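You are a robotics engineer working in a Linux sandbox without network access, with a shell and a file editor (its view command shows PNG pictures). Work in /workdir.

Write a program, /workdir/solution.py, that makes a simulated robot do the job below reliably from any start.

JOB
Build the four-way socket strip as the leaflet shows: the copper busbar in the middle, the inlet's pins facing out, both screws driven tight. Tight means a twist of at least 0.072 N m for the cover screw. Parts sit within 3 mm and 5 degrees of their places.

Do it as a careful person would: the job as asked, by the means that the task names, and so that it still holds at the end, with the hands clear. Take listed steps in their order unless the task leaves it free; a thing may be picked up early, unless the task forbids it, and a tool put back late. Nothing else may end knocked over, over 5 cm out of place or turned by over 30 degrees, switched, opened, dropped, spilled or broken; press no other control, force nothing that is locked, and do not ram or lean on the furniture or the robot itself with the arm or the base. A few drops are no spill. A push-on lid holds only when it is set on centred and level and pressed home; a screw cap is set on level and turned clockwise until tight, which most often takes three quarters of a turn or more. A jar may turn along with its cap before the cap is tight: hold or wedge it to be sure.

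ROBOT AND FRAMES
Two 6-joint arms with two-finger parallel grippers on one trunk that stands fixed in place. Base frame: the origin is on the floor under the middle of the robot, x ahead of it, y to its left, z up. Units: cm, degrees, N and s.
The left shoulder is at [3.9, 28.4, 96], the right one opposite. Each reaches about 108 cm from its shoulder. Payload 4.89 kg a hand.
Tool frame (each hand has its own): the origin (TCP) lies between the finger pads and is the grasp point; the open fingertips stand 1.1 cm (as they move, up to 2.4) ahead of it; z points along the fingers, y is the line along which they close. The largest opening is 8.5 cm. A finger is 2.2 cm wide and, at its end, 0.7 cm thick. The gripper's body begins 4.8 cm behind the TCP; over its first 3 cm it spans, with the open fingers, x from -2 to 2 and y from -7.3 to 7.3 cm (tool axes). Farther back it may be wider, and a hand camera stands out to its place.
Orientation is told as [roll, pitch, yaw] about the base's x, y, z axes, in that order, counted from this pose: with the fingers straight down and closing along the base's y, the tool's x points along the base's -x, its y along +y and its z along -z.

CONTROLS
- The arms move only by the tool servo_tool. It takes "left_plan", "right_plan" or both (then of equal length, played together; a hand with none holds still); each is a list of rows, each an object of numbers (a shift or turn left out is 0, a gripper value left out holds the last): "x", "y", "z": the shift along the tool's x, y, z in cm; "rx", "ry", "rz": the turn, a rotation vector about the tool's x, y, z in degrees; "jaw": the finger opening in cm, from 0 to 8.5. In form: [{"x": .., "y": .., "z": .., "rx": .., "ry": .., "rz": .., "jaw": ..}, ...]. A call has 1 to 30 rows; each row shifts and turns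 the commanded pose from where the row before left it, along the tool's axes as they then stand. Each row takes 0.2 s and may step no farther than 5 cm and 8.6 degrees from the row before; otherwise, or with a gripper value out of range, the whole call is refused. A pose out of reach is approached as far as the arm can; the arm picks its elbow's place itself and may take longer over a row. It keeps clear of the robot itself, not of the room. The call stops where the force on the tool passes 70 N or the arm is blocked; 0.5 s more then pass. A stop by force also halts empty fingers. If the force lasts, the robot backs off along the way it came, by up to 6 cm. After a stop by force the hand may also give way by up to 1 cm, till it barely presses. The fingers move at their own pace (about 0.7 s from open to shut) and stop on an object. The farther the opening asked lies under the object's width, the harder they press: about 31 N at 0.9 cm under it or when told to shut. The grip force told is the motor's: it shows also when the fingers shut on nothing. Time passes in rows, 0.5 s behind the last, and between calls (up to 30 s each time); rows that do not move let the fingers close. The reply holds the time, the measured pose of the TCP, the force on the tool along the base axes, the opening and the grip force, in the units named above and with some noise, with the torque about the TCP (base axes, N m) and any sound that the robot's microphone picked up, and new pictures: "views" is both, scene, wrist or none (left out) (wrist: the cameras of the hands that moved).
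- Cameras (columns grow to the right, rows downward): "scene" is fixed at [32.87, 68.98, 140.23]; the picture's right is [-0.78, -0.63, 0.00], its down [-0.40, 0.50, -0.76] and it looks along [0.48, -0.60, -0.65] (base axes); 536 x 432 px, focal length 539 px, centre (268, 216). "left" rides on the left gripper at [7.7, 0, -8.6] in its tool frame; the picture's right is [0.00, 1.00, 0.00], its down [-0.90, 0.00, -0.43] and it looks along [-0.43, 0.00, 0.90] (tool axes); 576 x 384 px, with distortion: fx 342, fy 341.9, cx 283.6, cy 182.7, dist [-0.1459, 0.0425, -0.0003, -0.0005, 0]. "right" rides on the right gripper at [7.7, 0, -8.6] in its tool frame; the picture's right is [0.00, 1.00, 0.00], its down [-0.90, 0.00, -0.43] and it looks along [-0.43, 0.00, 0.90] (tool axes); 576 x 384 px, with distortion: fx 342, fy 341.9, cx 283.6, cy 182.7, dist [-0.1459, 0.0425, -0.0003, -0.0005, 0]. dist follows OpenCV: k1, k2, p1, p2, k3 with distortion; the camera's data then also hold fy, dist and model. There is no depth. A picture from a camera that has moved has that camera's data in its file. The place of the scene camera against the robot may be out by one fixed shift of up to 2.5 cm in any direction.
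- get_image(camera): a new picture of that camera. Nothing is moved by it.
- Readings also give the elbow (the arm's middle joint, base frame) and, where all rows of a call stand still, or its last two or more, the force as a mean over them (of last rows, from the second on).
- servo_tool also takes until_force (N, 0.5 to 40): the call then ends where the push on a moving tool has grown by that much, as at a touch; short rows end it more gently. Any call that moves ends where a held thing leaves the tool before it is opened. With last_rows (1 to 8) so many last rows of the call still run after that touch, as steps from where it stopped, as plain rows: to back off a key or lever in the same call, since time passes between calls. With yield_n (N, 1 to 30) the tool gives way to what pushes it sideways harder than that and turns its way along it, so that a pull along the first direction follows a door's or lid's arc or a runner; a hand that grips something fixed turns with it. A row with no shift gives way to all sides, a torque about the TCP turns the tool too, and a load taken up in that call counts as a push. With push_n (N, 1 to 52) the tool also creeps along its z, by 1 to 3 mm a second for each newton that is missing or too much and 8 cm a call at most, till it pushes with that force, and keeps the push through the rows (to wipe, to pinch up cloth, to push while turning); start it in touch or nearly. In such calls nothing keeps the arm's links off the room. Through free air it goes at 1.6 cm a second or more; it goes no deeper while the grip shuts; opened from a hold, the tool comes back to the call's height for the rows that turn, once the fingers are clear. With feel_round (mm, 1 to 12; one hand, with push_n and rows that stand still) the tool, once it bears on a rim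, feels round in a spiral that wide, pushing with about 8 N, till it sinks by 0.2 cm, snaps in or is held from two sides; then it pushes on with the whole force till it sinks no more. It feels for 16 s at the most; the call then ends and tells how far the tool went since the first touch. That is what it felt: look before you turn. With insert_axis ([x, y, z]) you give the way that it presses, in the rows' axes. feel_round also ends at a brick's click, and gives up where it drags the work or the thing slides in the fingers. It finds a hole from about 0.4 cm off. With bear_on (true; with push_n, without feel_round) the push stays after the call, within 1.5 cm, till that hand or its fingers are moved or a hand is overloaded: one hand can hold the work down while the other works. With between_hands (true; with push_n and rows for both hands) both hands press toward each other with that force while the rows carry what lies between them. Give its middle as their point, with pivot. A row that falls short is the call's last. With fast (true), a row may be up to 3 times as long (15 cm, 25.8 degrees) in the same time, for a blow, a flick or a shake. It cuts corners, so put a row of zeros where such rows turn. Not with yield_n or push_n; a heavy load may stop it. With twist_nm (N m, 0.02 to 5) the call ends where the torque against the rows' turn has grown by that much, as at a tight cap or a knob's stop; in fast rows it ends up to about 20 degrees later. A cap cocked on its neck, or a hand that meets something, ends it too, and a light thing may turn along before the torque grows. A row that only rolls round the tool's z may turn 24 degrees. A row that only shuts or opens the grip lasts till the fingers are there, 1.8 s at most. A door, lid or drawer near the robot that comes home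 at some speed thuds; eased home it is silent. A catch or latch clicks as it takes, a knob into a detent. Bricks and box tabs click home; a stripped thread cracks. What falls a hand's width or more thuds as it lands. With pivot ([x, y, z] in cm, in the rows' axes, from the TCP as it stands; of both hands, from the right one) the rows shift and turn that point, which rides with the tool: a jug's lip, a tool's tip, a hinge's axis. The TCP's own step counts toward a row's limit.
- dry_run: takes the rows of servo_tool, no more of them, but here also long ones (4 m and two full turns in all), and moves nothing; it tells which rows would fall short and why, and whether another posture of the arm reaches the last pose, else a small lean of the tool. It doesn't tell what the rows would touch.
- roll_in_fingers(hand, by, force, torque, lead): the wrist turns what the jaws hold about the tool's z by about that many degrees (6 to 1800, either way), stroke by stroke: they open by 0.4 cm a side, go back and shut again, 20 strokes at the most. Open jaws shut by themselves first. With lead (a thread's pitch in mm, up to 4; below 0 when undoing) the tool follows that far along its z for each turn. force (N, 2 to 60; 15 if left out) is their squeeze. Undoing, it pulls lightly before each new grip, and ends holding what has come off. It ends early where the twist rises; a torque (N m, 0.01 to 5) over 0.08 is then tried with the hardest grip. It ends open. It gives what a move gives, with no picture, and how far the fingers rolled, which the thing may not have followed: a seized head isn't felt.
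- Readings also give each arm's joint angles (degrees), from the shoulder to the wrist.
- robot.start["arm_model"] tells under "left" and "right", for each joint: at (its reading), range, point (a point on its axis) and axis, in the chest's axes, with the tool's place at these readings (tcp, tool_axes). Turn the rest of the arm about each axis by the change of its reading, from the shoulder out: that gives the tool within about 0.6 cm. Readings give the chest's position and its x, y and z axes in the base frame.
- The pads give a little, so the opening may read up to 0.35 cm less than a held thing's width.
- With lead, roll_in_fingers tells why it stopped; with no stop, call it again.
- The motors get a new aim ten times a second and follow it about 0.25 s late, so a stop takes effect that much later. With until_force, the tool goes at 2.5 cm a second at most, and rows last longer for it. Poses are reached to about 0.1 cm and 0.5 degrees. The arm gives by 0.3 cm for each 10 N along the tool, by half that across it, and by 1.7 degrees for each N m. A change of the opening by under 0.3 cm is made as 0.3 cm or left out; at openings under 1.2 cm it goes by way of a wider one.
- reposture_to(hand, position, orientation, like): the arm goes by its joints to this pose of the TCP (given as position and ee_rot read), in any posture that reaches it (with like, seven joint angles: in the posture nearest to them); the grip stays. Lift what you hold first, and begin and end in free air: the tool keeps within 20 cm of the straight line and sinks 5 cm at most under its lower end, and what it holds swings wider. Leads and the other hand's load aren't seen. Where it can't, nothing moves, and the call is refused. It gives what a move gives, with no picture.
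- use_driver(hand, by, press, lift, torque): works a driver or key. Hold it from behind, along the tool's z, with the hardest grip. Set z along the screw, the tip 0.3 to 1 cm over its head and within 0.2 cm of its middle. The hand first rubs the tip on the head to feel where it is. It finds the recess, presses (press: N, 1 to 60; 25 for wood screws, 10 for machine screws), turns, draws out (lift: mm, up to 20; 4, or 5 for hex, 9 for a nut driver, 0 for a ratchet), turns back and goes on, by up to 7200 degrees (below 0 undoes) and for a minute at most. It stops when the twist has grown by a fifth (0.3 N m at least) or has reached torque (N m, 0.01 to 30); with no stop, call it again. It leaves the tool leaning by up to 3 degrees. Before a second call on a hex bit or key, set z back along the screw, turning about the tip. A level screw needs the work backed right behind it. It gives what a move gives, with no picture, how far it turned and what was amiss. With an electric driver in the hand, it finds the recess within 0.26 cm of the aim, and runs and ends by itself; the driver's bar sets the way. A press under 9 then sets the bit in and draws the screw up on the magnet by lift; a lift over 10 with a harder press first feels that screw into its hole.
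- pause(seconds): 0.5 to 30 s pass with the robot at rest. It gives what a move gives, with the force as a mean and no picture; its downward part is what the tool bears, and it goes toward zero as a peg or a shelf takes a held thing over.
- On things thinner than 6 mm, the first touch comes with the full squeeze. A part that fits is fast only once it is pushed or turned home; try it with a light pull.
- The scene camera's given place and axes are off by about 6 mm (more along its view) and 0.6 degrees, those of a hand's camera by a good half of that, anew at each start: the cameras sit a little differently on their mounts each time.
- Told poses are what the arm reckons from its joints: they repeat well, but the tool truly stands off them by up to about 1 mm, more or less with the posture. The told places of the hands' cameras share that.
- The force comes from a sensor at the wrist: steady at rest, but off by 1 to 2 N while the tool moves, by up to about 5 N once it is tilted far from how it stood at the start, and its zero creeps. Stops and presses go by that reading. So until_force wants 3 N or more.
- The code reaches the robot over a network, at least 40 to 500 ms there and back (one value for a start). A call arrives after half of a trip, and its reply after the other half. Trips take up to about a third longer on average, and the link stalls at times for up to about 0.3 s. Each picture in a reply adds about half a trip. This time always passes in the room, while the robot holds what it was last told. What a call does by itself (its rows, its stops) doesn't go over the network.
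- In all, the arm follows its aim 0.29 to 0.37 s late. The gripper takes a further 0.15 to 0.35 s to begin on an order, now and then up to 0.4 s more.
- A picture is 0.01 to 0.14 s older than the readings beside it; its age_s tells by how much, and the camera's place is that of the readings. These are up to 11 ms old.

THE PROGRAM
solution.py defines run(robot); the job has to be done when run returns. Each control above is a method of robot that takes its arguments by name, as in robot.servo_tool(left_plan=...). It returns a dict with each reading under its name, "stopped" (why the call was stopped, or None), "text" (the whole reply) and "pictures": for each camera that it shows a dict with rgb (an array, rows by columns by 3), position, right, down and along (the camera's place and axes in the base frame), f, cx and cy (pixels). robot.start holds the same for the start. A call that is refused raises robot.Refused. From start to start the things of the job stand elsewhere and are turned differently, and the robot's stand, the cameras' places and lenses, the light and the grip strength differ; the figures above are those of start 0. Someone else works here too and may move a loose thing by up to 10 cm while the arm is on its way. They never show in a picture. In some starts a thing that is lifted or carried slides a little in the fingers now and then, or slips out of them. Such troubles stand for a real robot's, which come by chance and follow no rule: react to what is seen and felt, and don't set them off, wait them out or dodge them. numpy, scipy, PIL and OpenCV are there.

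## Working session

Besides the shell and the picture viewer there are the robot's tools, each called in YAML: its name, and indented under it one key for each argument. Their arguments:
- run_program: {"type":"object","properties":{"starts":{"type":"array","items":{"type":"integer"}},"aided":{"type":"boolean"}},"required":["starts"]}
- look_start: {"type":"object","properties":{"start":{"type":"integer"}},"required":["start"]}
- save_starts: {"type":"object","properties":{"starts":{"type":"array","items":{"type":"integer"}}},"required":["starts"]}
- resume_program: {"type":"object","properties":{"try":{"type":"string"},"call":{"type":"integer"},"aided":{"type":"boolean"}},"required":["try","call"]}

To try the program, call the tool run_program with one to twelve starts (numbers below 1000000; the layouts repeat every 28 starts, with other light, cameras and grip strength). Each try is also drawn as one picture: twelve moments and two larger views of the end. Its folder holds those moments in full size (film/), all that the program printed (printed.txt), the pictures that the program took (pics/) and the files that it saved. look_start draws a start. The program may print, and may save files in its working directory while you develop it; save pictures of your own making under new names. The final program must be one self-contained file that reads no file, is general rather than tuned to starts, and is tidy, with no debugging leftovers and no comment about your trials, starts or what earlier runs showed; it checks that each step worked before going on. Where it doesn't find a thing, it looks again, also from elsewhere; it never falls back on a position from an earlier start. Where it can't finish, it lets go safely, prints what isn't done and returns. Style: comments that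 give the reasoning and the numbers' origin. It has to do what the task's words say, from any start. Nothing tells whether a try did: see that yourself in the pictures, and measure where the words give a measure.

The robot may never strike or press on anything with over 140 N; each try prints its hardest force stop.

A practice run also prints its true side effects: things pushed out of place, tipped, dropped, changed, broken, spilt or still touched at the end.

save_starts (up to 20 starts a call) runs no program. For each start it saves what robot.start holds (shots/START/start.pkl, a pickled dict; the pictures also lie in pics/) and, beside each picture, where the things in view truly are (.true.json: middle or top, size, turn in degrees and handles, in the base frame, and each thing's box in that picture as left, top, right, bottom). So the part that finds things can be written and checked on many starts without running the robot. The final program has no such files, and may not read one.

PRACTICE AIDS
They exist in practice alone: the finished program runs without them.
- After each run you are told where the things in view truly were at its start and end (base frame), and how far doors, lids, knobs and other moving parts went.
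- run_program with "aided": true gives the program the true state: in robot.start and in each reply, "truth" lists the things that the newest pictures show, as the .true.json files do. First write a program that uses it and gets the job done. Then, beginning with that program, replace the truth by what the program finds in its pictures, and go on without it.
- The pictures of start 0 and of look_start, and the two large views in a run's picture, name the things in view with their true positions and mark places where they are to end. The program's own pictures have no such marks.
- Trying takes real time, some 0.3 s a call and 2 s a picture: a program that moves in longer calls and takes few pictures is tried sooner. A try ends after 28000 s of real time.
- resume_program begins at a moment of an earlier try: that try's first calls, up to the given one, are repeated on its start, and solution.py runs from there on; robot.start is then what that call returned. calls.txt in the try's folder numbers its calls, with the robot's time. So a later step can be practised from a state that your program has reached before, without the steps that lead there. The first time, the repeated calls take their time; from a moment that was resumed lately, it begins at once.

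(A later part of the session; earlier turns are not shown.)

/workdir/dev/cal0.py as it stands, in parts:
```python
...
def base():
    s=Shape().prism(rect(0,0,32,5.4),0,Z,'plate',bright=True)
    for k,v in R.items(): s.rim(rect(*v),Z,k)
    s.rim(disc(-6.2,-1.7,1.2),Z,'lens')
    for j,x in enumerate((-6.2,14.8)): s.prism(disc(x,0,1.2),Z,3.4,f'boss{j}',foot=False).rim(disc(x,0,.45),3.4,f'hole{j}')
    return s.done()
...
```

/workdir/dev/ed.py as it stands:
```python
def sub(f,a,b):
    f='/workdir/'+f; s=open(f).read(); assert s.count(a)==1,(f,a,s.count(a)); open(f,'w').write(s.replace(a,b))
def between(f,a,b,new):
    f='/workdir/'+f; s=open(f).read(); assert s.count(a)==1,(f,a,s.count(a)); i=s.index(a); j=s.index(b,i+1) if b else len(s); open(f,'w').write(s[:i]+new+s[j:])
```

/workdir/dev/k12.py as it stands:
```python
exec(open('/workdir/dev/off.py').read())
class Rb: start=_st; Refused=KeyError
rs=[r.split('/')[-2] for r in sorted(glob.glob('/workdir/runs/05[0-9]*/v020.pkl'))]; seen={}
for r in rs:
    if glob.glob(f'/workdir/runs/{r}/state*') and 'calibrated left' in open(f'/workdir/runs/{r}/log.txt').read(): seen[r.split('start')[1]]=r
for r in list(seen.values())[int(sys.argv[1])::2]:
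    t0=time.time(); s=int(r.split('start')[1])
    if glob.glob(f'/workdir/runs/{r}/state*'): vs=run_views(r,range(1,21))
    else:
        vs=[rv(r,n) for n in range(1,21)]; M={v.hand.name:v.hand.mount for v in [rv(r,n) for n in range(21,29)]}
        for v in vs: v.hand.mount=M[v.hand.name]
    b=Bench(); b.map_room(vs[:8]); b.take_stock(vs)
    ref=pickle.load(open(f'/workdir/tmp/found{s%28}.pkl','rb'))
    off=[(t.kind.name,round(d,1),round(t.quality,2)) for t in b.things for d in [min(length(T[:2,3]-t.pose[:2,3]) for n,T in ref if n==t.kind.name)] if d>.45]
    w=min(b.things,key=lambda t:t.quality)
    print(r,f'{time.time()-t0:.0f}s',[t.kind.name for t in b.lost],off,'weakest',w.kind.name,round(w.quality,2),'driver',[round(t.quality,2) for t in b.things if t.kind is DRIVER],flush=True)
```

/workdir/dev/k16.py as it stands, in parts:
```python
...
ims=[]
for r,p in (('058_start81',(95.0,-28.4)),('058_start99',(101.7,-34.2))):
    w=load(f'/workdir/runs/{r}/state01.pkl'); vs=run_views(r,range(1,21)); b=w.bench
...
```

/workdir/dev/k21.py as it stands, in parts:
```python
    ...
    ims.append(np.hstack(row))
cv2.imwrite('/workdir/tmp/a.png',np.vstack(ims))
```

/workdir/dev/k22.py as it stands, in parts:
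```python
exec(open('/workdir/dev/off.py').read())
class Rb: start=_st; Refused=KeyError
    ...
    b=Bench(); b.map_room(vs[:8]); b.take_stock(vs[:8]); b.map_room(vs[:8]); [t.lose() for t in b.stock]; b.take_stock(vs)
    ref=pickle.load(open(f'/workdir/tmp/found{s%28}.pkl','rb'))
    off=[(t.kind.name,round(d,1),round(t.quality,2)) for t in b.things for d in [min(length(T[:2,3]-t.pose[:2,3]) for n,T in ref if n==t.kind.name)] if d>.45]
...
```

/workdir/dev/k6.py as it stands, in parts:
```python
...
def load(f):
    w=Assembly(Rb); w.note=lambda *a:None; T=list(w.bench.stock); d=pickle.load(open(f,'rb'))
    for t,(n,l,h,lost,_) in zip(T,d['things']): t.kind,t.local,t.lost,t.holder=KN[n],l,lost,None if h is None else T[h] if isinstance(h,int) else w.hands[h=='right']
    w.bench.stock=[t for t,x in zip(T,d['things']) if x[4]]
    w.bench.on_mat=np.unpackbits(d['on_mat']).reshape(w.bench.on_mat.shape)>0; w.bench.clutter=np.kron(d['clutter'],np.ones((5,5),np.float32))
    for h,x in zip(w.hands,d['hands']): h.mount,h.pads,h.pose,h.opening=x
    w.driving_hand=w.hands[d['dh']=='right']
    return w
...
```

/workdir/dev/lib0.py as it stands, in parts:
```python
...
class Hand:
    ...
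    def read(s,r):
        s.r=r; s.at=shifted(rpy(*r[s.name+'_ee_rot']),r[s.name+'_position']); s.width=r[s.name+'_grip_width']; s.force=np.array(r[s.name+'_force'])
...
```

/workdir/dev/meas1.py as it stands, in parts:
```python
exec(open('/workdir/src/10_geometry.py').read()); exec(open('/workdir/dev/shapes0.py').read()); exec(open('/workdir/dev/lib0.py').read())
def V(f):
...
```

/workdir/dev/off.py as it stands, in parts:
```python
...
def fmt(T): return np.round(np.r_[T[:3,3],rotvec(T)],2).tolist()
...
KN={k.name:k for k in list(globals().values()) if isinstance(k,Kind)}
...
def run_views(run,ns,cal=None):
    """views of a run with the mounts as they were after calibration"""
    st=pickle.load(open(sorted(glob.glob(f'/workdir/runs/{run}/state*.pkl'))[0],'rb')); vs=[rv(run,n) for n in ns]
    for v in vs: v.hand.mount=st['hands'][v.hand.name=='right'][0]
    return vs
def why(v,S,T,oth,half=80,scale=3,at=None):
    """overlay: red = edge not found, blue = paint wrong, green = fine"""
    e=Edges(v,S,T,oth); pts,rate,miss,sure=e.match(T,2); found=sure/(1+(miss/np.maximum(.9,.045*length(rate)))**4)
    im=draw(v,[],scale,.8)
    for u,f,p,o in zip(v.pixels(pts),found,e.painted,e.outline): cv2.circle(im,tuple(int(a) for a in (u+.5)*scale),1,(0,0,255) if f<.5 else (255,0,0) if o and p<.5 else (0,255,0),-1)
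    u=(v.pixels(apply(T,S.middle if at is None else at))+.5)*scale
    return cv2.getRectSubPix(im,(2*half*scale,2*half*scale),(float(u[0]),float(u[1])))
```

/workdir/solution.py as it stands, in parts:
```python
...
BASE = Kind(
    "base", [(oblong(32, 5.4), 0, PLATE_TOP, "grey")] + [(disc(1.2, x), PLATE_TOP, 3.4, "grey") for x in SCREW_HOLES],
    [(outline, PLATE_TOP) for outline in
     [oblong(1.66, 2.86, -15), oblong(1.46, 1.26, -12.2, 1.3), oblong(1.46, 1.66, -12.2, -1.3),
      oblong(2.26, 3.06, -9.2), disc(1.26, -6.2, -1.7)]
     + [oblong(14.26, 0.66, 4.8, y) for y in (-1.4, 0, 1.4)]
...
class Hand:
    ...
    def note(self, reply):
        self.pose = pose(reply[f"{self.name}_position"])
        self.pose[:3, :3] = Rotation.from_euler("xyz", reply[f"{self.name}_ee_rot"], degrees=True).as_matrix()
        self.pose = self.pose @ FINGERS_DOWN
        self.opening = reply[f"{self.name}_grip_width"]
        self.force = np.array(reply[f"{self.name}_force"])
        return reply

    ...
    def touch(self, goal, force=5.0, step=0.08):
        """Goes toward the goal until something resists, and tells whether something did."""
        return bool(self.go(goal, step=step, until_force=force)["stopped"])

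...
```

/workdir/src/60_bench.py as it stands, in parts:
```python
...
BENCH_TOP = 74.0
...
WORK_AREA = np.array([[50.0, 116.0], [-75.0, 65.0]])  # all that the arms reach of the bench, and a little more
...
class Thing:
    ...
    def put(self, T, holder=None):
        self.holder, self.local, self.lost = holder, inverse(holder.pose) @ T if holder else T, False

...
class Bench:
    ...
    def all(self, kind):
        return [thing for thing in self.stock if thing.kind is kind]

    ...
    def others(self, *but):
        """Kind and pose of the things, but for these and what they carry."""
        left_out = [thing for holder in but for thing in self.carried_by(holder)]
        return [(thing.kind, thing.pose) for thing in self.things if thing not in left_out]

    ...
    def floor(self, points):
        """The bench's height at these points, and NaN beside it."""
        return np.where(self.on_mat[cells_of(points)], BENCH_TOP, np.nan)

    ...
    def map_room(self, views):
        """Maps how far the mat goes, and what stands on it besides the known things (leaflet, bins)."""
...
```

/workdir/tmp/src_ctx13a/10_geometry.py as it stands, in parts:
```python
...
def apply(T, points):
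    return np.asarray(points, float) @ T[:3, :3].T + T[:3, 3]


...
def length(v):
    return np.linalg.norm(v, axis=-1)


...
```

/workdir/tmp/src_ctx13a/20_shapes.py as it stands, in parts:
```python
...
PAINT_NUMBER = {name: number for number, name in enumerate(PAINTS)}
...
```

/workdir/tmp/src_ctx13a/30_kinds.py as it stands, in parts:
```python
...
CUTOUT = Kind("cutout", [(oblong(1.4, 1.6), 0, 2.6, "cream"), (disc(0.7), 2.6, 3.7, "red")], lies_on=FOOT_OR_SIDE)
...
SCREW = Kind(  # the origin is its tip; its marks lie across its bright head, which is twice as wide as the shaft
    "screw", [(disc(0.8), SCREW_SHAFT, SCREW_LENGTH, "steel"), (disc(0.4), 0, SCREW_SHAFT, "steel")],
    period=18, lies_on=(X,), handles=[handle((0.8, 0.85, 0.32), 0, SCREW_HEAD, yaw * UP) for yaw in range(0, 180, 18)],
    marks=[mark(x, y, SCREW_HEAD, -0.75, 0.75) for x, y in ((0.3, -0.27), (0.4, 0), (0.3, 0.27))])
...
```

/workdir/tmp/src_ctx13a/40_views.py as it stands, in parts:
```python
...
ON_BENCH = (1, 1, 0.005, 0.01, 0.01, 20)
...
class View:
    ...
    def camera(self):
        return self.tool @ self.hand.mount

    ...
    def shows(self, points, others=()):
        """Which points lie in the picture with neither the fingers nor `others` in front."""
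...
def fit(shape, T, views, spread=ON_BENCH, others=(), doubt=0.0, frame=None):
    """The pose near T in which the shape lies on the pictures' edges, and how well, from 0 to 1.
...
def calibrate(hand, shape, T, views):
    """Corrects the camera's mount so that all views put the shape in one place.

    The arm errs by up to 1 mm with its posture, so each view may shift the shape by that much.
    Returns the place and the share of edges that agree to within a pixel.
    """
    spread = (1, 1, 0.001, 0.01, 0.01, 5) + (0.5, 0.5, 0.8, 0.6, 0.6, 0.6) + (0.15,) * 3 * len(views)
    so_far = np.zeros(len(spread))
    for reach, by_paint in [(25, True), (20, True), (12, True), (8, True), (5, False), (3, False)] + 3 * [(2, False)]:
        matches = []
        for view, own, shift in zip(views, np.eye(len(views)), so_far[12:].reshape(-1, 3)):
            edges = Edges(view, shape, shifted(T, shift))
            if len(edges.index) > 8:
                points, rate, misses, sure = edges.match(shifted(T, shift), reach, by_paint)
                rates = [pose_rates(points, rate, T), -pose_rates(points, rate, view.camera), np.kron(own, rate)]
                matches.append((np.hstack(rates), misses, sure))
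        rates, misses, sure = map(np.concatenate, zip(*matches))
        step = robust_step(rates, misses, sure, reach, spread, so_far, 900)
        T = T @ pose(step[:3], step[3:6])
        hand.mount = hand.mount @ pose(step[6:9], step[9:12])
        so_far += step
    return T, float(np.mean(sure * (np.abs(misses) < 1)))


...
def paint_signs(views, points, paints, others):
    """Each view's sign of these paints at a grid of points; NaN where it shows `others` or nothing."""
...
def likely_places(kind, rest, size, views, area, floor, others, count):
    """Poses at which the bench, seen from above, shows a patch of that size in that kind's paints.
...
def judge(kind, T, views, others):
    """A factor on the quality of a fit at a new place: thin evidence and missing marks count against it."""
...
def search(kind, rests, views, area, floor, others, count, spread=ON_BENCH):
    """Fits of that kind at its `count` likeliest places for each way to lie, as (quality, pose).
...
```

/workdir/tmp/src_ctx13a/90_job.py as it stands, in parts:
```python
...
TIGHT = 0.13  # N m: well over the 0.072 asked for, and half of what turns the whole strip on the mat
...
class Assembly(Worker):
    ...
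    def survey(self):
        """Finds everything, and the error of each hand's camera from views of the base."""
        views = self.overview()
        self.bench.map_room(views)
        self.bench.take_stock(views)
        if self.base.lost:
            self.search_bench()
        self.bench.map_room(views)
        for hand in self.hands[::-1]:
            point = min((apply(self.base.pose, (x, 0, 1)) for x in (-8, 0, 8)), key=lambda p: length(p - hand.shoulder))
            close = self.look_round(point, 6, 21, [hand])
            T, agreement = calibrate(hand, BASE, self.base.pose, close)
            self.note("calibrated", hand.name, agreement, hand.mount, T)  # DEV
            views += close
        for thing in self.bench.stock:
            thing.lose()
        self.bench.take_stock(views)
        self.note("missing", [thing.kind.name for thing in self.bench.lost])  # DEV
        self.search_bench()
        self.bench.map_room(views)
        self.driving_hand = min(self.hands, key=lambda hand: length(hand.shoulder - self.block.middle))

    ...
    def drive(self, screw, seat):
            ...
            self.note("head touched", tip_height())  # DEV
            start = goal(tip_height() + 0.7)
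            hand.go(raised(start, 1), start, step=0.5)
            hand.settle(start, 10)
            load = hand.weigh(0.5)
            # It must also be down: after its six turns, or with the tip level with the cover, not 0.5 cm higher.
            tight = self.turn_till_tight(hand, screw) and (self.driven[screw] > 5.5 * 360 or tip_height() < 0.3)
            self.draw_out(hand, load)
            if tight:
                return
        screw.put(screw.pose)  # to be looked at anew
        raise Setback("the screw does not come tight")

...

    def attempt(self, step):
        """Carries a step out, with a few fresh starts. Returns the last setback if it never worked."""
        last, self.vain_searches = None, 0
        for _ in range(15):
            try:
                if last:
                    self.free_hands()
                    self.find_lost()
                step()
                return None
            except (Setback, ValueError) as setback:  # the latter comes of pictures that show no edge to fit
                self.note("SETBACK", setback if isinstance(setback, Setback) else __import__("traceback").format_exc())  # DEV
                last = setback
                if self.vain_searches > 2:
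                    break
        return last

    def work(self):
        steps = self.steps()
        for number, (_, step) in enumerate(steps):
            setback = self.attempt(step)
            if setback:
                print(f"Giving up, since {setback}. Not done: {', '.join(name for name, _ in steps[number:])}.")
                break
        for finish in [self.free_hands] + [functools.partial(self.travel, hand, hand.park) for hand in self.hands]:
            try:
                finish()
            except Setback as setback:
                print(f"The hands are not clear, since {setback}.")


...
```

```bash
cd /workdir; export OMP_NUM_THREADS=1 OPENBLAS_NUM_THREADS=1; cat > dev/k23.py <<'E'
exec(open('/workdir/dev/off.py').read())
ims=[]
for r,kinds in (('050_start24',[CUTOUT]),('058_start99',[CUTOUT,SCREW])):
    s=int(r.split('start')[1]); vs=run_views(r,range(1,21)); ref=pickle.load(open(f'/workdir/tmp/found{s%28}.pkl','rb'))
    for K in kinds:
        b=Bench()
        for n,T in ref:
            if n!=K.name: next(t for t in b.all(KN[n]) if t.lost).put(T)
        b.map_room(vs[:8]); oth=b.others()
        pl=likely_places(K,K.rests[0],np.ptp(apply(K.rests[0],K.patch)[:,:2],axis=0),vs,WORK_AREA,b.open_floor,oth,8)
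        print(r,K.name,[np.round(p[:2,3],1).tolist() for p in pl])
        print(sorted([(round(q,2),np.round(T[:2,3],1).tolist()) for q,T in search(K,K.rests[:1],vs,WORK_AREA,b.open_floor,oth,7)])[::-1][:5])
        for n,T in ref:
            if n==K.name:
                near=sorted((v for v in vs if v.shows(apply(T,[K.middle]),oth)[0]),key=lambda v:length(v.camera[:3,3]-T[:3,3]))[:3]
                print(' true',fmt(T),[round(fit(K,T,near,ON_BENCH,oth,d)[1],2) for d in (0,.8)],round(judge(K,T,near,oth),2),len(near))
                ims.append(np.hstack([why(v,K,T,oth,35,3) for v in (near*3)[:3]]))
cv2.imwrite('/workdir/tmp/a.png',np.vstack([np.hstack(ims[:2]),np.hstack(ims[2:4])]))
E
python3 dev/k23.py; sed -n 1,60p src/20_shapes.py
```

```text
050_start24 cutout [[115.8, -45.6], [112.4, -26.2], [115.8, -59.2], [105.8, 16.2], [111.2, 17.6], [105.8, -7.4], [71.6, -17.4], [105.8, -9.4]]
[(np.float64(0.67), [71.6, -17.5]), (np.float64(0.67), [71.6, -17.5]), (np.float64(0.51), [71.6, -17.5]), (np.float64(0.49), [71.6, -17.5]), (np.float64(0.29), [106.6, 16.4])]
 true [71.59, -17.62, 74.0, -0.0, -0.0, 165.01] [0.67, 0.67] 1.0 3
058_start99 cutout [[110.0, -23.2], [112.4, -23.2], [114.8, -23.6], [110.8, -51.4], [111.4, 20.6], [109.8, 20.6], [94.0, -20.6], [115.8, -50.8]]
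[(np.float64(0.67), [94.2, -20.7]), (np.float64(0.67), [94.2, -20.7]), (np.float64(0.54), [94.2, -20.7]), (np.float64(0.54), [94.2, -20.7]), (np.float64(0.37), [114.9, -24.1])]
 true [94.14, -20.69, 74.0, 0.0, -0.0, 31.5] [0.67, 0.67] 1.0 3
058_start99 screw [[92.6, -2.8], [101.8, -34.4], [106.6, -23.0], [58.6, -3.4], [103.2, -34.4], [111.2, 21.0], [91.6, -3.6], [115.4, 33.0]]
[(np.float64(0.63), [100.8, -33.4]), (np.float64(0.55), [93.9, -3.0]), (np.float64(0.32), [104.4, -34.3]), (np.float64(0.31), [91.0, -4.4]), (np.float64(0.27), [103.1, -35.5])]
 true [93.96, -3.03, 74.2, -114.09, 12.95, 125.91] [0.56, 0.56] 1.0 3
 true [101.04, -33.26, 74.2, 32.3, 79.85, -35.64] [0.56, 0.65] 0.97 3


# ---------------------------------------------------------------------------------------------
# Colours
# ---------------------------------------------------------------------------------------------

# A colour is told relative to the bench's green mat around it, which cancels the light and the
# camera's cast: (log red/green, log blue/green, log brightness). Each paint is a line through
# this space, measured from faces in shadow to faces in glare, and a tolerance of its hue.
PAINTS = {
    "mat": (0.07, [(0, 0, -0.7), (0, 0, 0.1), (0.04, 0.02, 0.3)]),
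    "black": (0.09, [(0, 0, -1.0), (-0.05, -0.02, -1.5), (0.07, 0.05, -1.9), (0.1, 0.05, -1.1), (0.35, 0.16, -0.9),
                     (0.35, 0.16, -0.1)]),
    "grey": (0.06, [(0.25, 0.15, -0.7), (0.31, 0.2, -0.2), (0.32, 0.18, 0.6)]),
    "white": (0.07, [(0.22, 0.12, -0.1), (0.33, 0.16, 0.6), (0.33, 0.14, 1.2)]),
    "steel": (0.07, [(0.2, 0.09, -0.5), (0.25, 0.12, 0.2), (0.33, 0.15, 0.8)]),
    "cream": (0.06, [(0.3, -0.05, -0.3), (0.35, -0.03, 0.2), (0.44, 0.01, 0.65), (0.41, 0.03, 1.0)]),
    "brass": (0.11, [(0.85, -1.15, -1.1), (0.75, -0.75, -0.7), (0.35, -0.65, -0.6), (0.55, -0.45, 0.2),
                     (0.4, -0.27, 0.8), (0.48, -0.58, 1.1), (0.58, -0.68, 0.2)]),
    "copper": (0.10, [(1.2, -0.6, -1.1), (0.68, -0.43, -0.9), (0.95, -0.3, -0.1), (0.72, -0.15, 0.3),
                      (0.55, -0.12, 0.9), (0.84, -0.32, 0.8), (0.9, -0.32, 0.2)]),
    "wood": (0.10, [(0.6, -0.5, -1.5), (0.95, -0.3, -0.7), (0.75, -0.14, -0.2), (0.62, -0.04, 0.05),
                    (0.6, -0.12, -0.5), (0.65, -0.2, -1.0)]),
    "red": (0.15, [(1.9, 0, -1.4), (1.4, -0.04, -0.8), (1.8, 0.05, -0.2), (1.3, 0.11, 0.25), (1.0, 0.1, 0.45)]),
    "orange": (0.12, [(1.0, -1.4, -0.6), (0.91, -1.15, 0.15), (0.85, -0.7, 0.45), (0.75, -0.42, 0.65)]),
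    "yellow": (0.15, [(0.62, -1.4, -0.9), (0.6, -1.4, 0.2), (0.55, -0.7, 0.55)]),
    "blue": (0.14, [(-0.45, 0.62, -1.1), (-0.45, 0.65, -0.5), (-0.2, 0.62, 0.15), (0, 0.52, 0.5)]),
    "green": (0.12, [(-0.95, -0.53, -1.1), (-0.85, -0.52, -0.55), (-0.5, -0.38, -0.05), (-0.3, -0.25, 0.2)]),
}
PAINT_NUMBER = {name: number for number, name in enumerate(PAINTS)}
# Less blue than this is hardly any, and then only tells of the camera's black level.
COLOUR_LOW, COLOUR_STEP, COLOUR_CELLS = np.array([-1.3, -1.4, -2.0]), np.array([0.04, 0.04, 0.1]), (88, 60, 34)


def paint_table():
    """How well each cell of the colour space goes with each paint, from 0 to 1."""
    cells = COLOUR_LOW + COLOUR_STEP * np.indices(COLOUR_CELLS).reshape(3, -1).T
    table = []
    for hue_tolerance, line in PAINTS.values():
        scale = 1 / np.array([hue_tolerance, hue_tolerance, 0.15])
        nearest = np.inf
        for a, b in zip(line * scale, line[1:] * scale):
            along = np.clip((cells * scale - a) @ (b - a) / length(b - a) ** 2, 0, 1)
            nearest = np.minimum(nearest, length(cells * scale - a - along[:, None] * (b - a)))
        table.append(1 / (1 + (nearest / 1.6) ** 4))
    return np.array(table, np.float32)


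PAINT_TABLE = paint_table()


# ---------------------------------------------------------------------------------------------
# Shapes, built of upright prisms
# ---------------------------------------------------------------------------------------------


def oblong(sx, sy, x=0.0, y=0.0):
    return np.array([[-sx, -sy], [sx, -sy], [sx, sy], [-sx, sy]]) / 2 + (x, y)
```

View /workdir/tmp/a.png

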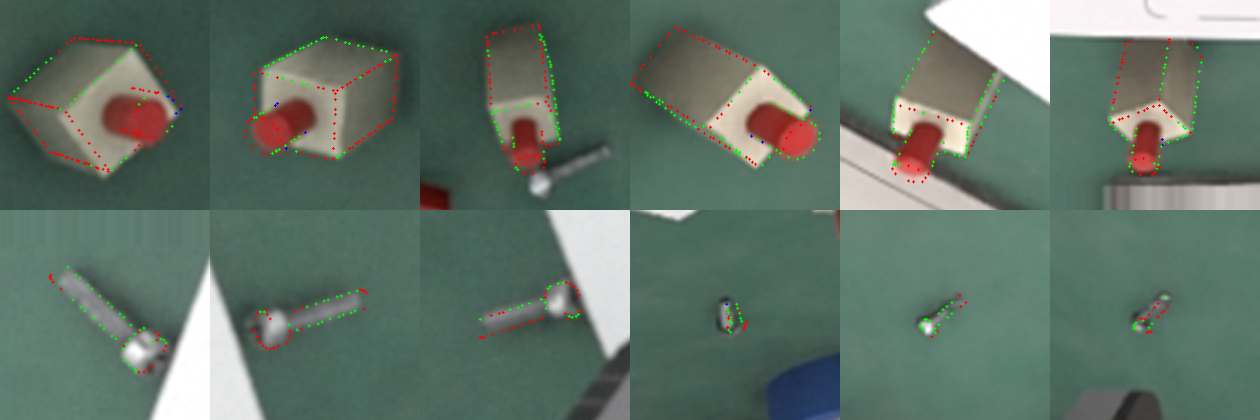

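```bash
cd /workdir; export OMP_NUM_THREADS=1 OPENBLAS_NUM_THREADS=1; cp tmp/src_ctx13a/60_bench.py src/; cat > /tmp/e.py <<'E'
exec(open('/workdir/dev/ed.py').read())
between('src/40_views.py','''    if kind is SCREW:  # print on labels''','''    places = []
    while''','''    if kind.radius < 3.5:  # print on labels and on the leaflet looks like small parts, but has no mat around it
        mat = np.nan_to_num(np.fmax.reduce(paint_signs(views, points, [PAINT_NUMBER["mat"]], others)), nan=1)
        width = round(max(4.2, math.sqrt(7 * size.prod())) / cell)  # so the thing itself takes a seventh at most
        around = cv2.blur(np.float32((mat > 0.3) | (floor(grid) > BENCH_TOP)), (width, width))
        answer *= np.interp(around, (0.5 if kind is SCREW else 0.3, 0.85), (0, 1))
''')
E
python3 /tmp/e.py; sed -i 's/b.open_floor/b.floor/g' dev/k23.py; python3 dev/k23.py | grep -v true | cut -c1-250
nohup python3 dev/k12.py 0 > tmp/o1.txt 2>&1 &
nohup python3 dev/k12.py 1 > tmp/o2.txt 2>&1 &
sed -n 1,100p src/10_geometry.py | head -40; sed -n 1,149p src/40_views.py
```

```text
050_start24 cutout [[71.6, -17.4], [111.8, -61.4], [87.6, -30.2], [79.8, -62.4], [87.0, -62.4], [83.0, -62.4], [115.8, -37.2], [78.0, -62.2]]
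[(np.float64(0.67), [71.6, -17.5]), (np.float64(0.67), [71.6, -17.5]), (np.float64(0.51), [71.6, -17.5]), (np.float64(0.49), [71.6, -17.5]), (np.float64(0.17), [116.7, -37.2])]
058_start99 cutout [[94.0, -20.6], [87.8, -35.2], [64.4, -67.2], [85.6, -35.0], [113.4, 53.6], [66.0, -66.8], [88.2, 53.6], [86.0, 53.6]]
[(np.float64(0.67), [94.2, -20.7]), (np.float64(0.67), [94.2, -20.7]), (np.float64(0.54), [94.2, -20.7]), (np.float64(0.54), [94.2, -20.7]), (np.float64(0.1), [88.0, 54.2])]
058_start99 screw [[92.6, -2.8], [101.8, -34.4], [58.6, -3.4], [103.2, -34.4], [91.6, -3.6], [115.4, 33.0], [109.8, 28.6], [100.6, -23.0]]
[(np.float64(0.63), [100.8, -33.4]), (np.float64(0.55), [93.9, -3.0]), (np.float64(0.32), [104.4, -34.3]), (np.float64(0.31), [91.0, -4.4]), (np.float64(0.27), [103.1, -35.5])]
import contextlib
import functools
import itertools
import math
from typing import NamedTuple

import cv2
import numpy as np
from scipy import ndimage
from scipy.spatial import ConvexHull, KDTree
from scipy.spatial.transform import Rotation

# ---------------------------------------------------------------------------------------------
# Poses: 4 x 4 matrices, lengths in cm, angles in degrees
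# ---------------------------------------------------------------------------------------------

AXES = X, Y, UP = np.eye(3)
FINGERS_DOWN = np.diag([-1.0, 1.0, -1.0, 1.0])  # the tool's axes at roll = pitch = yaw = 0


def pose(shift=(0, 0, 0), turn=(0, 0, 0)):
    """The pose with this origin and this rotation vector."""
    T = np.eye(4)
    T[:3, :3] = cv2.Rodrigues(np.radians(np.array(turn, float)))[0]
    T[:3, 3] = shift
    return T


def flat(x, y, z, yaw=0.0):
    return pose((x, y, z), (0, 0, yaw))


def framed(x, y, z, origin):
    """The pose with these axes, made exactly square."""
    T = pose(origin)
    left, _, right = np.linalg.svd(np.c_[x, y, z])
    T[:3, :3] = left @ right
    return T




# ---------------------------------------------------------------------------------------------
# Seeing: models are laid over the hand cameras' pictures and pulled onto the edges there
# ---------------------------------------------------------------------------------------------

# Spreads (shifts, then turns) by which a fit may move a thing.
ON_BENCH = (1, 1, 0.005, 0.01, 0.01, 20)
ANY_POSE = (1, 1, 1, 15, 15, 20)


def tip_reach(opening):
    """How far the fingertips stand ahead of the TCP; they swing on links 5.7 cm long."""
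    return 2.4 - 5.7 + math.sqrt(5.7 ** 2 - ((opening - 1.3) / 2) ** 2)


def finger_boxes(opening, margin=0.0):
    """Pads, their backings, knuckles and links in the tool frame, as the other hand sees them."""
    tip = tip_reach(opening)
    boxes = [(2.2, 0, 0.7, 3.75, 0), (1.6, 0.7, 1.35, 3.75, 0.55), (3, 0, 3.3, 6, 3.7), (4, 1, 3.9, 11, 5.6)]
    return [(oblong(width + 2 * margin, outer - inner + 2 * margin, 0, side * (opening + inner + outer) / 2),
             tip - back - margin, tip - front + margin)
            for width, inner, outer, back, front in boxes for side in (-1, 1)]


class View:
    """A picture of a hand's camera.

    The camera's place is reckoned from the tool's, so that the two share their errors.
    """

    def __init__(self, picture, hand):
        self.picture, self.hand, self.tool = picture, hand, hand.pose
        self.fingers = Solid(finger_boxes(hand.opening + 0.3, 0.15) + [(oblong(4.4, 9), -9, -4.4)])
        self.image = cv2.GaussianBlur(picture["rgb"].astype(np.float32), (0, 0), 0.7)
        self.height, self.width = self.image.shape[:2]
        self.colours = self._colour_cells()
        # The median over 31 pixels wipes out what is as thin as a screw.
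        self.stands_out = np.clip(length(np.log((self.image + 8) / (cv2.medianBlur(picture["rgb"], 31) + 8.0))) / 0.25, 0, 1)

    def _colour_cells(self):
        red, green, blue = np.moveaxis(np.log(self.image + 8), 2, 0)
        colour = np.dstack([red - green, blue - green, (red + green + blue) / 3])
        mat = (colour[..., 0] < -0.2) & (colour[..., 1] < 0.1) & (green > 3.6)
        usual = np.median(colour[mat], axis=0) if mat.sum() > 500 else np.array([-0.35, -0.14, 4.5])
        mat &= (np.abs(colour - usual) < (0.15, 0.1, 0.8)).all(2)
        # Shadows and glare change slowly over the bench, so the mat's brightness is taken locally.
        sums = cv2.blur(np.dstack([mat * (colour[..., 2] - usual[2]), mat]), (121, 121))
        colour -= usual
        colour[..., 2] -= sums[..., 0] / (sums[..., 1] + 0.02)
        cell = np.round((colour - COLOUR_LOW) / COLOUR_STEP).astype(int)
        return np.ravel_multi_index(np.moveaxis(cell, 2, 0), COLOUR_CELLS, mode="clip").astype(np.int32)

    @property
    def camera(self):
        return self.tool @ self.hand.mount

    def pixels(self, points):
        seen = apply(inverse(self.camera), points)
        x, y = np.moveaxis(seen[..., :2] / np.maximum(seen[..., 2:], 0.1), -1, 0)
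        k1, k2, p1, p2, k3 = self.picture["dist"]
        r = np.minimum(x * x + y * y, 2.0)  # the lens model only holds as far as the corners
        radial = 1 + r * (k1 + r * (k2 + r * k3))
        u = x * radial + 2 * p1 * x * y + p2 * (r + 2 * x * x)
        v = y * radial + 2 * p2 * x * y + p1 * (r + 2 * y * y)
        return np.stack([self.picture["f"] * u + self.picture["cx"], self.picture["fy"] * v + self.picture["cy"]], -1)

    def shows(self, points, others=()):
        """Which points lie in the picture with neither the fingers nor `others` in front."""
        pixels = self.pixels(points)
        shown = ((pixels > 4) & (pixels < (self.width - 5, self.height - 5))).all(1)
        for solid, T in [(self.fingers, self.tool), *others]:
            back = inverse(T)
            shown[shown] = ~solid.hides(apply(back, points[shown]), apply(back, self.camera[:3, 3]))
        return shown

    def covered_by(self, others):
        """Mask of the pixels that belong to these things, with a seam of 2 pixels."""
        mask = np.zeros((self.height, self.width), np.uint8)
        for solid, T in others:
            for corners in solid.corners:
                a, b = np.split(apply(T, corners), 2)
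                for part in np.linspace(0, 0.75, 4):  # in pieces, since the lens bends long edges
                    ring = np.vstack([c + share * (np.roll(c, 1, 0) - c) for c in (a, b) for share in (part, part + 0.25)])
                    cv2.fillConvexPoly(mask, cv2.convexHull(np.round(self.pixels(ring)).astype(np.int32)), 1)
        return cv2.dilate(mask, np.ones((5, 5), np.uint8)) > 0

    def paint_at(self, pixels, paint):
        """How well these pixels go with a paint. Steel is told from white and grey by being on thin things only."""
        u, v = np.moveaxis(np.round(pixels).astype(int), -1, 0)
        at = np.clip(v, 0, self.height - 1), np.clip(u, 0, self.width - 1)
        return PAINT_TABLE[paint, self.colours[at]] * np.where(paint == PAINT_NUMBER["steel"], self.stands_out[at], 1)

    def shades_at(self, pixels):
        """The logarithms of red, green and blue at a table of pixels."""
        return np.log(cv2.remap(self.image, pixels.astype(np.float32), None, cv2.INTER_LINEAR) + 8)


class Edges:
    """The edge points of a shape that one view shows, about three pixels apart."""

    def __init__(self, view, shape, T, others=()):
        self.view, self.shape = view, shape
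        eye = apply(inverse(T), view.camera[:3, 3])
        self.pixels_per_cm = view.picture["f"] / length(eye - shape.middle)
        index, outline = shape.facing(eye, self.pixels_per_cm * shape.SPACING / 2.5)
        shown = view.shows(apply(T, shape.points[index]), others)
        self.index, self.outline = index[shown], outline[shown]

    def match(self, T, reach, by_paint=False):
        """Seeks each point's edge up to `reach` pixels across it.

        By paint, only the outline is sought, as the place where the thing's colour ends: that is
        coarse, but is not led astray by other edges. Returns the points, the pixels that each moves
        across its edge per cm of shift, the pixels that it has to move, and how sure that is.
        """
        view, shape, index = self.view, self.shape, self.index
        points = apply(T, shape.points[index])
        at = view.pixels(points)
        rates = np.stack([view.pixels(points + 0.01 * axis) - at for axis in AXES], -1) / 0.01 @ T[:3, :3]
        along = unit(np.einsum("npk,nk->np", rates, shape.tangents[index]))
        across = np.c_[-along[:, 1], along[:, 0]]
        rate = np.einsum("npk,np->nk", rates, across)
        outward = np.where(self.outline[:, None], (shape.face1 + shape.face2)[index], shape.brighter[index])
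        side = np.sign((rate * outward).sum(1))[:, None]
        # A rounded edge's outline lies inside that of a sharp one.
        inset = sum(np.abs((rate * face[index]).sum(1)) for face in (shape.face1, shape.face2)) - length(rate)
        at = at - (shape.ROUNDING * inset * (self.outline & ~shape.smooth[index]))[:, None] * side * across
        steps = np.arange(-reach - 1, reach + 1.1, 0.5)
        lines = at[:, None] + steps[:, None] * across[:, None]
        lines = np.stack([lines + k * along[:, None] for k in (-1, 0, 1)]).astype(np.float32)
        paint = shape.paint[index, None]
        self.painted = view.paint_at(at[:, None] - side[..., None] * across[:, None] * [[0.8], [1.6], [2.6]], paint).max(1)
        if by_paint:
            profile = ndimage.gaussian_filter1d(view.paint_at(lines, paint).mean(0), 1.5, axis=1)
            slope = np.maximum(-side * (profile[:, 2:] - profile[:, :-2]), 0) * self.outline[:, None] * 50
        else:
            profile = sum(cv2.remap(view.image, line, None, cv2.INTER_CUBIC) for line in lines) / 3
            change = profile[:, 2:] - profile[:, :-2]
            hole = (side != 0) & ~self.outline[:, None]  # a hole is darker than its rim
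            slope = np.where(hole, np.maximum(side * change.sum(2) / math.sqrt(3), 0), length(change))
        before, slope, after, steps = slope[:, :-2], slope[:, 1:-1], slope[:, 2:], steps[2:-2]
        peak = (slope >= before) & (slope > after)
        best = np.arange(len(index)), np.argmax(peak * np.sqrt(slope) * np.exp(-0.5 * (steps / reach) ** 2), axis=1)
        between = 0.5 * (before - after)[best] / np.minimum((before - 2 * slope + after)[best], -1e-6)
        sure = peak[best] * np.clip((slope[best] - 2) / 8, 0, 1)  # the grain makes slopes of about 2
        return points, rate @ T[:3, :3].T, steps[best[1]] + 0.5 * np.clip(between, -1, 1), sure
```

```bash
cd /workdir; sed -n 40,100p src/10_geometry.py; sed -n 56,144p src/20_shapes.py; python3 -m pyflakes --version; python3 -m pycodestyle --version; grep -n "DEV" src/*.py | grep -v "self.note(" 
```

```text
def inverse(T):
    undone = np.eye(4)
    undone[:3, :3] = T[:3, :3].T
    undone[:3, 3] = -T[:3, :3].T @ T[:3, 3]
    return undone


def apply(T, points):
    return np.asarray(points, float) @ T[:3, :3].T + T[:3, 3]


def shifted(T, by):
    """T moved along the axes of the frame that it is given in."""
    return pose(by) @ T


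def raised(T, by):
    return shifted(T, by * UP)


def turned(T, turn, about):
    """T turned by a rotation vector about a point, both in the frame that it is given in."""
    return pose(about, turn) @ pose(-np.asarray(about)) @ T


def on_the_way(start, goal, count):
    """That many poses on the straight way after `start`, up to `goal`."""
    turn, shift = rotvec(inverse(start) @ goal), goal[:3, 3] - start[:3, 3]
    return [shifted(start @ pose(turn=turn * k / count), shift * k / count) for k in range(1, count + 1)]


def rotvec(T):
    return Rotation.from_matrix(T[:3, :3]).as_rotvec(degrees=True)


def yaw_of(T):
    return math.degrees(math.atan2(T[1, 0], T[0, 0]))


def wrap(angle, period=360.0):
    return (angle + period / 2) % period - period / 2


def length(v):
    return np.linalg.norm(v, axis=-1)


def unit(v):
    v = np.asarray(v, float)
    return v / np.maximum(length(v), 1e-9)[..., None]


def angle_between(a, b):
    return math.degrees(math.acos(np.clip(unit(a) @ unit(b), -1, 1)))


def turn_between(a, b):
    """The shortest rotation vector that takes direction a to direction b."""
    axis = np.cross(a, b)
    return angle_between(a, b) * (unit(axis) if length(axis) > 1e-6 else X)

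def oblong(sx, sy, x=0.0, y=0.0):
    return np.array([[-sx, -sy], [sx, -sy], [sx, sy], [-sx, sy]]) / 2 + (x, y)


def disc(diameter, x=0.0, y=0.0, corners=20):
    angle = (np.arange(corners) + 0.5) * 2 * np.pi / corners
    return diameter / 2 * np.c_[np.cos(angle), np.sin(angle)] + (x, y)


def sides(outline):
    """Start, end and outward normal of each side of an anticlockwise outline."""
    ends = np.roll(outline, -1, axis=0)
    along = unit(ends - outline)
    return list(zip(outline, ends, np.c_[along[:, 1], -along[:, 0], np.zeros(len(along))]))


class Solid:
    """A body of prisms, each (outline, height of foot, height of top, ...)."""

    def __init__(self, prisms):
        self.planes, self.corners = [], []
        for outline, foot, top, *_ in prisms:
            normals = np.array([normal for _, _, normal in sides(outline)])
            self.planes.append((np.vstack([normals, UP, -UP]),
                                np.r_[(normals[:, :2] * outline).sum(1), top, -foot]))
            self.corners.append(np.array([[*corner, z] for z in (foot, top) for corner in outline]))
        self.hull = np.vstack(self.corners)
        self.middle = (self.hull.min(0) + self.hull.max(0)) / 2
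        self.radius = length(self.hull - self.middle).max()

    def contains(self, points):
        return np.any([(points @ normals.T < offsets).all(1) for normals, offsets in self.planes], axis=0)

    def hides(self, points, eye):
        """Which lines of sight from `points` to `eye` pass through the body."""
        hidden = np.zeros(len(points), bool)
        sight = unit(eye - points)
        near = np.flatnonzero(length(np.cross(self.middle - points, sight)) < self.radius)
        for normals, offsets in self.planes if len(near) else ():
            gap = offsets - 0.02 - points[near] @ normals.T
            rate = (eye - points[near]) @ normals.T + 1e-12
            enter = np.where(rate < 0, gap / rate, 0).max(1)
            leave = np.where(rate > 0, gap / rate, 1).min(1)
            hidden[near] |= np.maximum(enter, 0) < np.minimum(leave, 1)
        return hidden


class Shape(Solid):
    """A painted body with points along its edges. A hole is (outline, height of its rim)."""

    SPACING = 0.1
    ROUNDING = 0.07  # radius of the moulded edges

    def __init__(self, prisms, holes=()):
        super().__init__(prisms)
        self.prisms, self.holes, edges = prisms, holes, []
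        for outline, foot, top, paint in prisms:
            walls = sides(outline)
            for k, (a, b, out) in enumerate(walls):
                edges += self._edge([*a, top], [*b, top], out, UP, paint)
                edges += self._edge([*a, foot], [*b, foot], out, -UP, paint)
                edges += self._edge([*a, foot], [*a, top], out, walls[k - 1][2], paint, smooth=len(walls) > 8)
        for outline, rim in holes:
            for a, b, out in sides(outline):
                edges += self._edge([*a, rim], [*b, rim], UP, UP, prisms[0][3], brighter=out)
        edges = np.array(edges)
        points, _, face1, face2, brighter = np.split(edges[:, :15], 5, axis=1)
        # Where two prisms join, an edge of one is no edge of the whole; nor is the rim of a filled hole.
        edges = edges[~self.contains(points + 0.02 * face1 - 0.01 * face2 - 0.1 * brighter)
                      & ~self.contains(points + 0.02 * face2 - 0.01 * face1)]
        self.points, self.tangents, self.face1, self.face2, self.brighter = np.split(edges[:, :15], 5, axis=1)
        self.smooth, self.paint = edges[:, 15] > 0, edges[:, 16].astype(int)
        self.rank = np.arange(len(edges)) * 0.618034 % 1  # thins the points out evenly from afar

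    def _edge(self, a, b, face1, face2, paint, smooth=False, brighter=(0, 0, 0)):
        a, b = np.array(a, float), np.array(b, float)
        count = max(1, round(length(b - a) / self.SPACING))
        rest = np.r_[unit(b - a), face1, face2, brighter, smooth, PAINT_NUMBER[paint]]
        return [np.r_[a + (k + 0.5) / count * (b - a), rest] for k in range(count)]

    def facing(self, eye, share):
        """That share of the edge points which face `eye`, and which of them lie on an outline."""
        sight = eye - self.points
        front1, front2 = (sight * self.face1).sum(1) > 0, (sight * self.face2).sum(1) > 0
        outline = front1 != front2
        index = np.flatnonzero(np.where(self.smooth, outline, front1 | front2) & (self.rank < share))
        index = index[~self.hides(self.points[index], eye)]
        return index, outline[index]
src/60_bench.py:248:                thing.quality = quality  # DEV
python3.13: No module named pyflakes
python3.13: No module named pycodestyle
```

```bash
cd /workdir; cat > /tmp/e.py <<'E'
exec(open('/workdir/dev/ed.py').read())
s=open('/workdir/src/10_geometry.py').read()
open('/workdir/src/10_geometry.py','w').write('''"""Builds the four-way socket strip in the leaflet's order, and drives both of its screws tight.

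The parts have under a millimetre of play, which is less than the arms and the cameras are true to.
So each thing has a model that is fitted to the hand cameras' pictures, a held part is measured in
the same picture as its seat, and the last millimetres are found by touch. Every step is checked by
eye or by force; after a setback the hands are freed, what is missing is sought, and it starts anew.
"""

'''+s)
sub('src/90_job.py','''            T, agreement = calibrate(hand, BASE, self.base.pose, close)
            self.note("calibrated", hand.name, agreement, hand.mount, T)  # DEV
''','''            calibrate(hand, BASE, self.base.pose, close)
            self.note("calibrated", hand.name, hand.mount)  # DEV
''')
sub('src/40_views.py','''    The arm errs by up to 1 mm with its posture, so each view may shift the shape by that much.
    Returns the place and the share of edges that agree to within a pixel.
''','''    The arm errs by up to 1 mm with its posture, so each view may shift the shape by that much.
''')
sub('src/40_views.py','''    return T, float(np.mean(sure * (np.abs(misses) < 1)))
''','')
sub('src/90_job.py','''            if tight:
                return
''','''            if tight:
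                print(f"A screw is tight: it resists {TIGHT} N m after {self.driven[screw] / 360:.1f} turns.")
                return
''')
sub('src/90_job.py','''    def attempt(self, step):''','''    def attempt(self, name, step):''')
sub('src/90_job.py','''                last = setback
''','''                print(f"Setback in {name}: {setback}")
                last = setback
''')
sub('src/90_job.py','''        for number, (_, step) in enumerate(steps):
            setback = self.attempt(step)
''','''        for number, (name, step) in enumerate(steps):
            setback = self.attempt(name, step)
''')
sub('src/90_job.py','''                break
        for finish in''','''                break
        else:
            print("The strip is built, and the screwdriver is back in its block.")
        for finish in''')
E
python3 /tmp/e.py; cat > dev/final.sh <<'E'
#!/bin/bash
cd /workdir; cat src/*.py | grep -v '# DEV$' > solution.py; python3 -m py_compile solution.py
python3 - <<'P'
import ast,re,collections
s=open('/workdir/solution.py').read(); t=ast.parse(s)
print(len(s.splitlines()),'lines; longest',max(map(len,s.splitlines())),'; over 120:',[i+1 for i,l in enumerate(s.splitlines()) if len(l)>120])
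words=collections.Counter(re.findall(r'\w+',s))
defs=[n.name for n in ast.walk(t) if isinstance(n,(ast.FunctionDef,ast.ClassDef))]+[n.id for n in ast.walk(t) if isinstance(n,ast.Name) and isinstance(n.ctx,ast.Store)]+[n.attr for n in ast.walk(t) if isinstance(n,ast.Attribute) and isinstance(n.ctx,ast.Store)]
print('once:',[d for d in set(defs) if words[d]==1])
for f in ast.walk(t):
    if isinstance(f,ast.FunctionDef):
        st={n.id for n in ast.walk(f) if isinstance(n,ast.Name) and isinstance(n.ctx,ast.Store)}|{a.arg for a in f.args.args}; ld={n.id for n in ast.walk(f) if isinstance(n,ast.Name) and isinstance(n.ctx,ast.Load)}
        if st-ld-{'_','self'}: print('unused in',f.name,st-ld-{'_','self'})
print([l.strip() for l in s.splitlines() if re.search(r'DEV|self\.note\(|truth|open\(|pickle',l)])
P
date
E
chmod +x dev/final.sh; dev/final.sh; cat tmp/o1.txt tmp/o2.txt
```

```text
2060 lines; longest 128 ; over 120: [417, 462, 511, 748, 1154, 1168, 1194, 1263, 1280, 1334, 1406, 1509, 1547, 1571, 1623, 1713, 1716, 1717, 1755, 1841, 1903, 1993]
once: ['run']
['self.note(robot.start)', 'return self.note(getattr(self.robot, control)(**arguments))']
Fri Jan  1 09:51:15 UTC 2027
```

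```bash
cd /workdir; awk 'length>120 {print NR": "$0}' solution.py; cat tmp/o1.txt tmp/o2.txt
```

```text
417:         self.stands_out = np.clip(length(np.log((self.image + 8) / (cv2.medianBlur(picture["rgb"], 31) + 8.0))) / 0.25, 0, 1)
462:                     ring = np.vstack([c + share * (np.roll(c, 1, 0) - c) for c in (a, b) for share in (part, part + 0.25)])
511:         self.painted = view.paint_at(at[:, None] - side[..., None] * across[:, None] * [[0.8], [1.6], [2.6]], paint).max(1)
748:                     quality *= np.interp(mat_around(T @ inverse(rest), size, near, [*others, (kind, T)]), (0.5, 0.85), (0.2, 1))
1154:         fits = search(shape, lost[0].kind.rests, views, area, lambda points: tops[cells_of(points)], others, 3, ANY_POSE)
1168:         gaps = points[:, 2] - np.maximum(cv2.dilate(self.heights(bare=True), round_kernel(0.4))[cells_of(points)], BENCH_TOP)
1194:                     metals = {metal: tried(metal, holder.pose @ pose((0, y, POCKET_FLOOR))) for metal in (COPPER, BRASS)}
1263:                               flat(*centre[:2], 0, yaw + flip + skew) @ tip, size[1], frame[:3, 1] * (-1 if flip else 1)))
1280:         return next((bonus for margin, gap, bonus in ((0.75, 0.12, 0.5), (0.3, 0.12, 0.35), (0.1, 0.12, 0.25), (0, 0, 0))
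1334:         for height, turn in itertools.product(BENCH_TOP + np.arange(8, 44, 4), (short, short - math.copysign(360, short))):
1406:         self.bench.stock = [thing for thing in self.bench.stock if not (thing.lost and thing.kind in (RACK, SCREW_BLOCK))]
1509:                 if hand.can_work_at(there) and obstacles.admit(hand, raised(there, 0.5), hand.opening + RELEASE, 0.3, 0):
1547:         for yaw, lean, flip, (frame, size) in itertools.product(range(0, 360, 20), (-45, 45), (0, 180), thing.kind.handles):
1571:                 T, quality = fit(kind, thing.pose, views, (0.3, 0.1, 0.3, 0.1, 8, 0.1), (), 0.7, giver.pose @ giver.pads)
1623:         hand, *_, hook = self.fetch(cover, lambda: plan_grasp(self.bench, self.hands, cover, hooks, allows=allows), self.hands)
1713:         busbars, inserts = zip(stock(BRASS) + stock(COPPER), BUSBAR_SEATS), zip(stock(INSERT), ((x, 0) for x in SOCKETS))
1716:             **{part: Seat(insert, pose((0, 0, RECESS_FLOOR)), 0.3) for part, insert in zip(stock(SHUTTER), stock(INSERT))},
1717:             **{stock(kind)[0]: Seat(self.base, pose((*place, POCKET_FLOOR)), 0.7) for kind, place in SMALL_SEATS.items()}}
1755:                 self.travel(hand, hand.within_reach(shifted(goal(over), 6.5 * seat.pose[:3, 1] * np.sign(-seat.pose[0, 1]))))
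1841:             self.base.put(flat(*T[:2, 3], BENCH_TOP, yaw_of(T)))  # it is down all round, so the hidden base went with it
1903:                 self.fetch(cover, lambda: plan_grasp(self.bench, self.hands, cover, [raised(cover.pose, 8)]), self.hands)
1993:             self.move(block, [flat(*home[:3, 3] - short * X, yaw + turn) for turn in (0, -10, 10) for short in (0, 1.5)])
```

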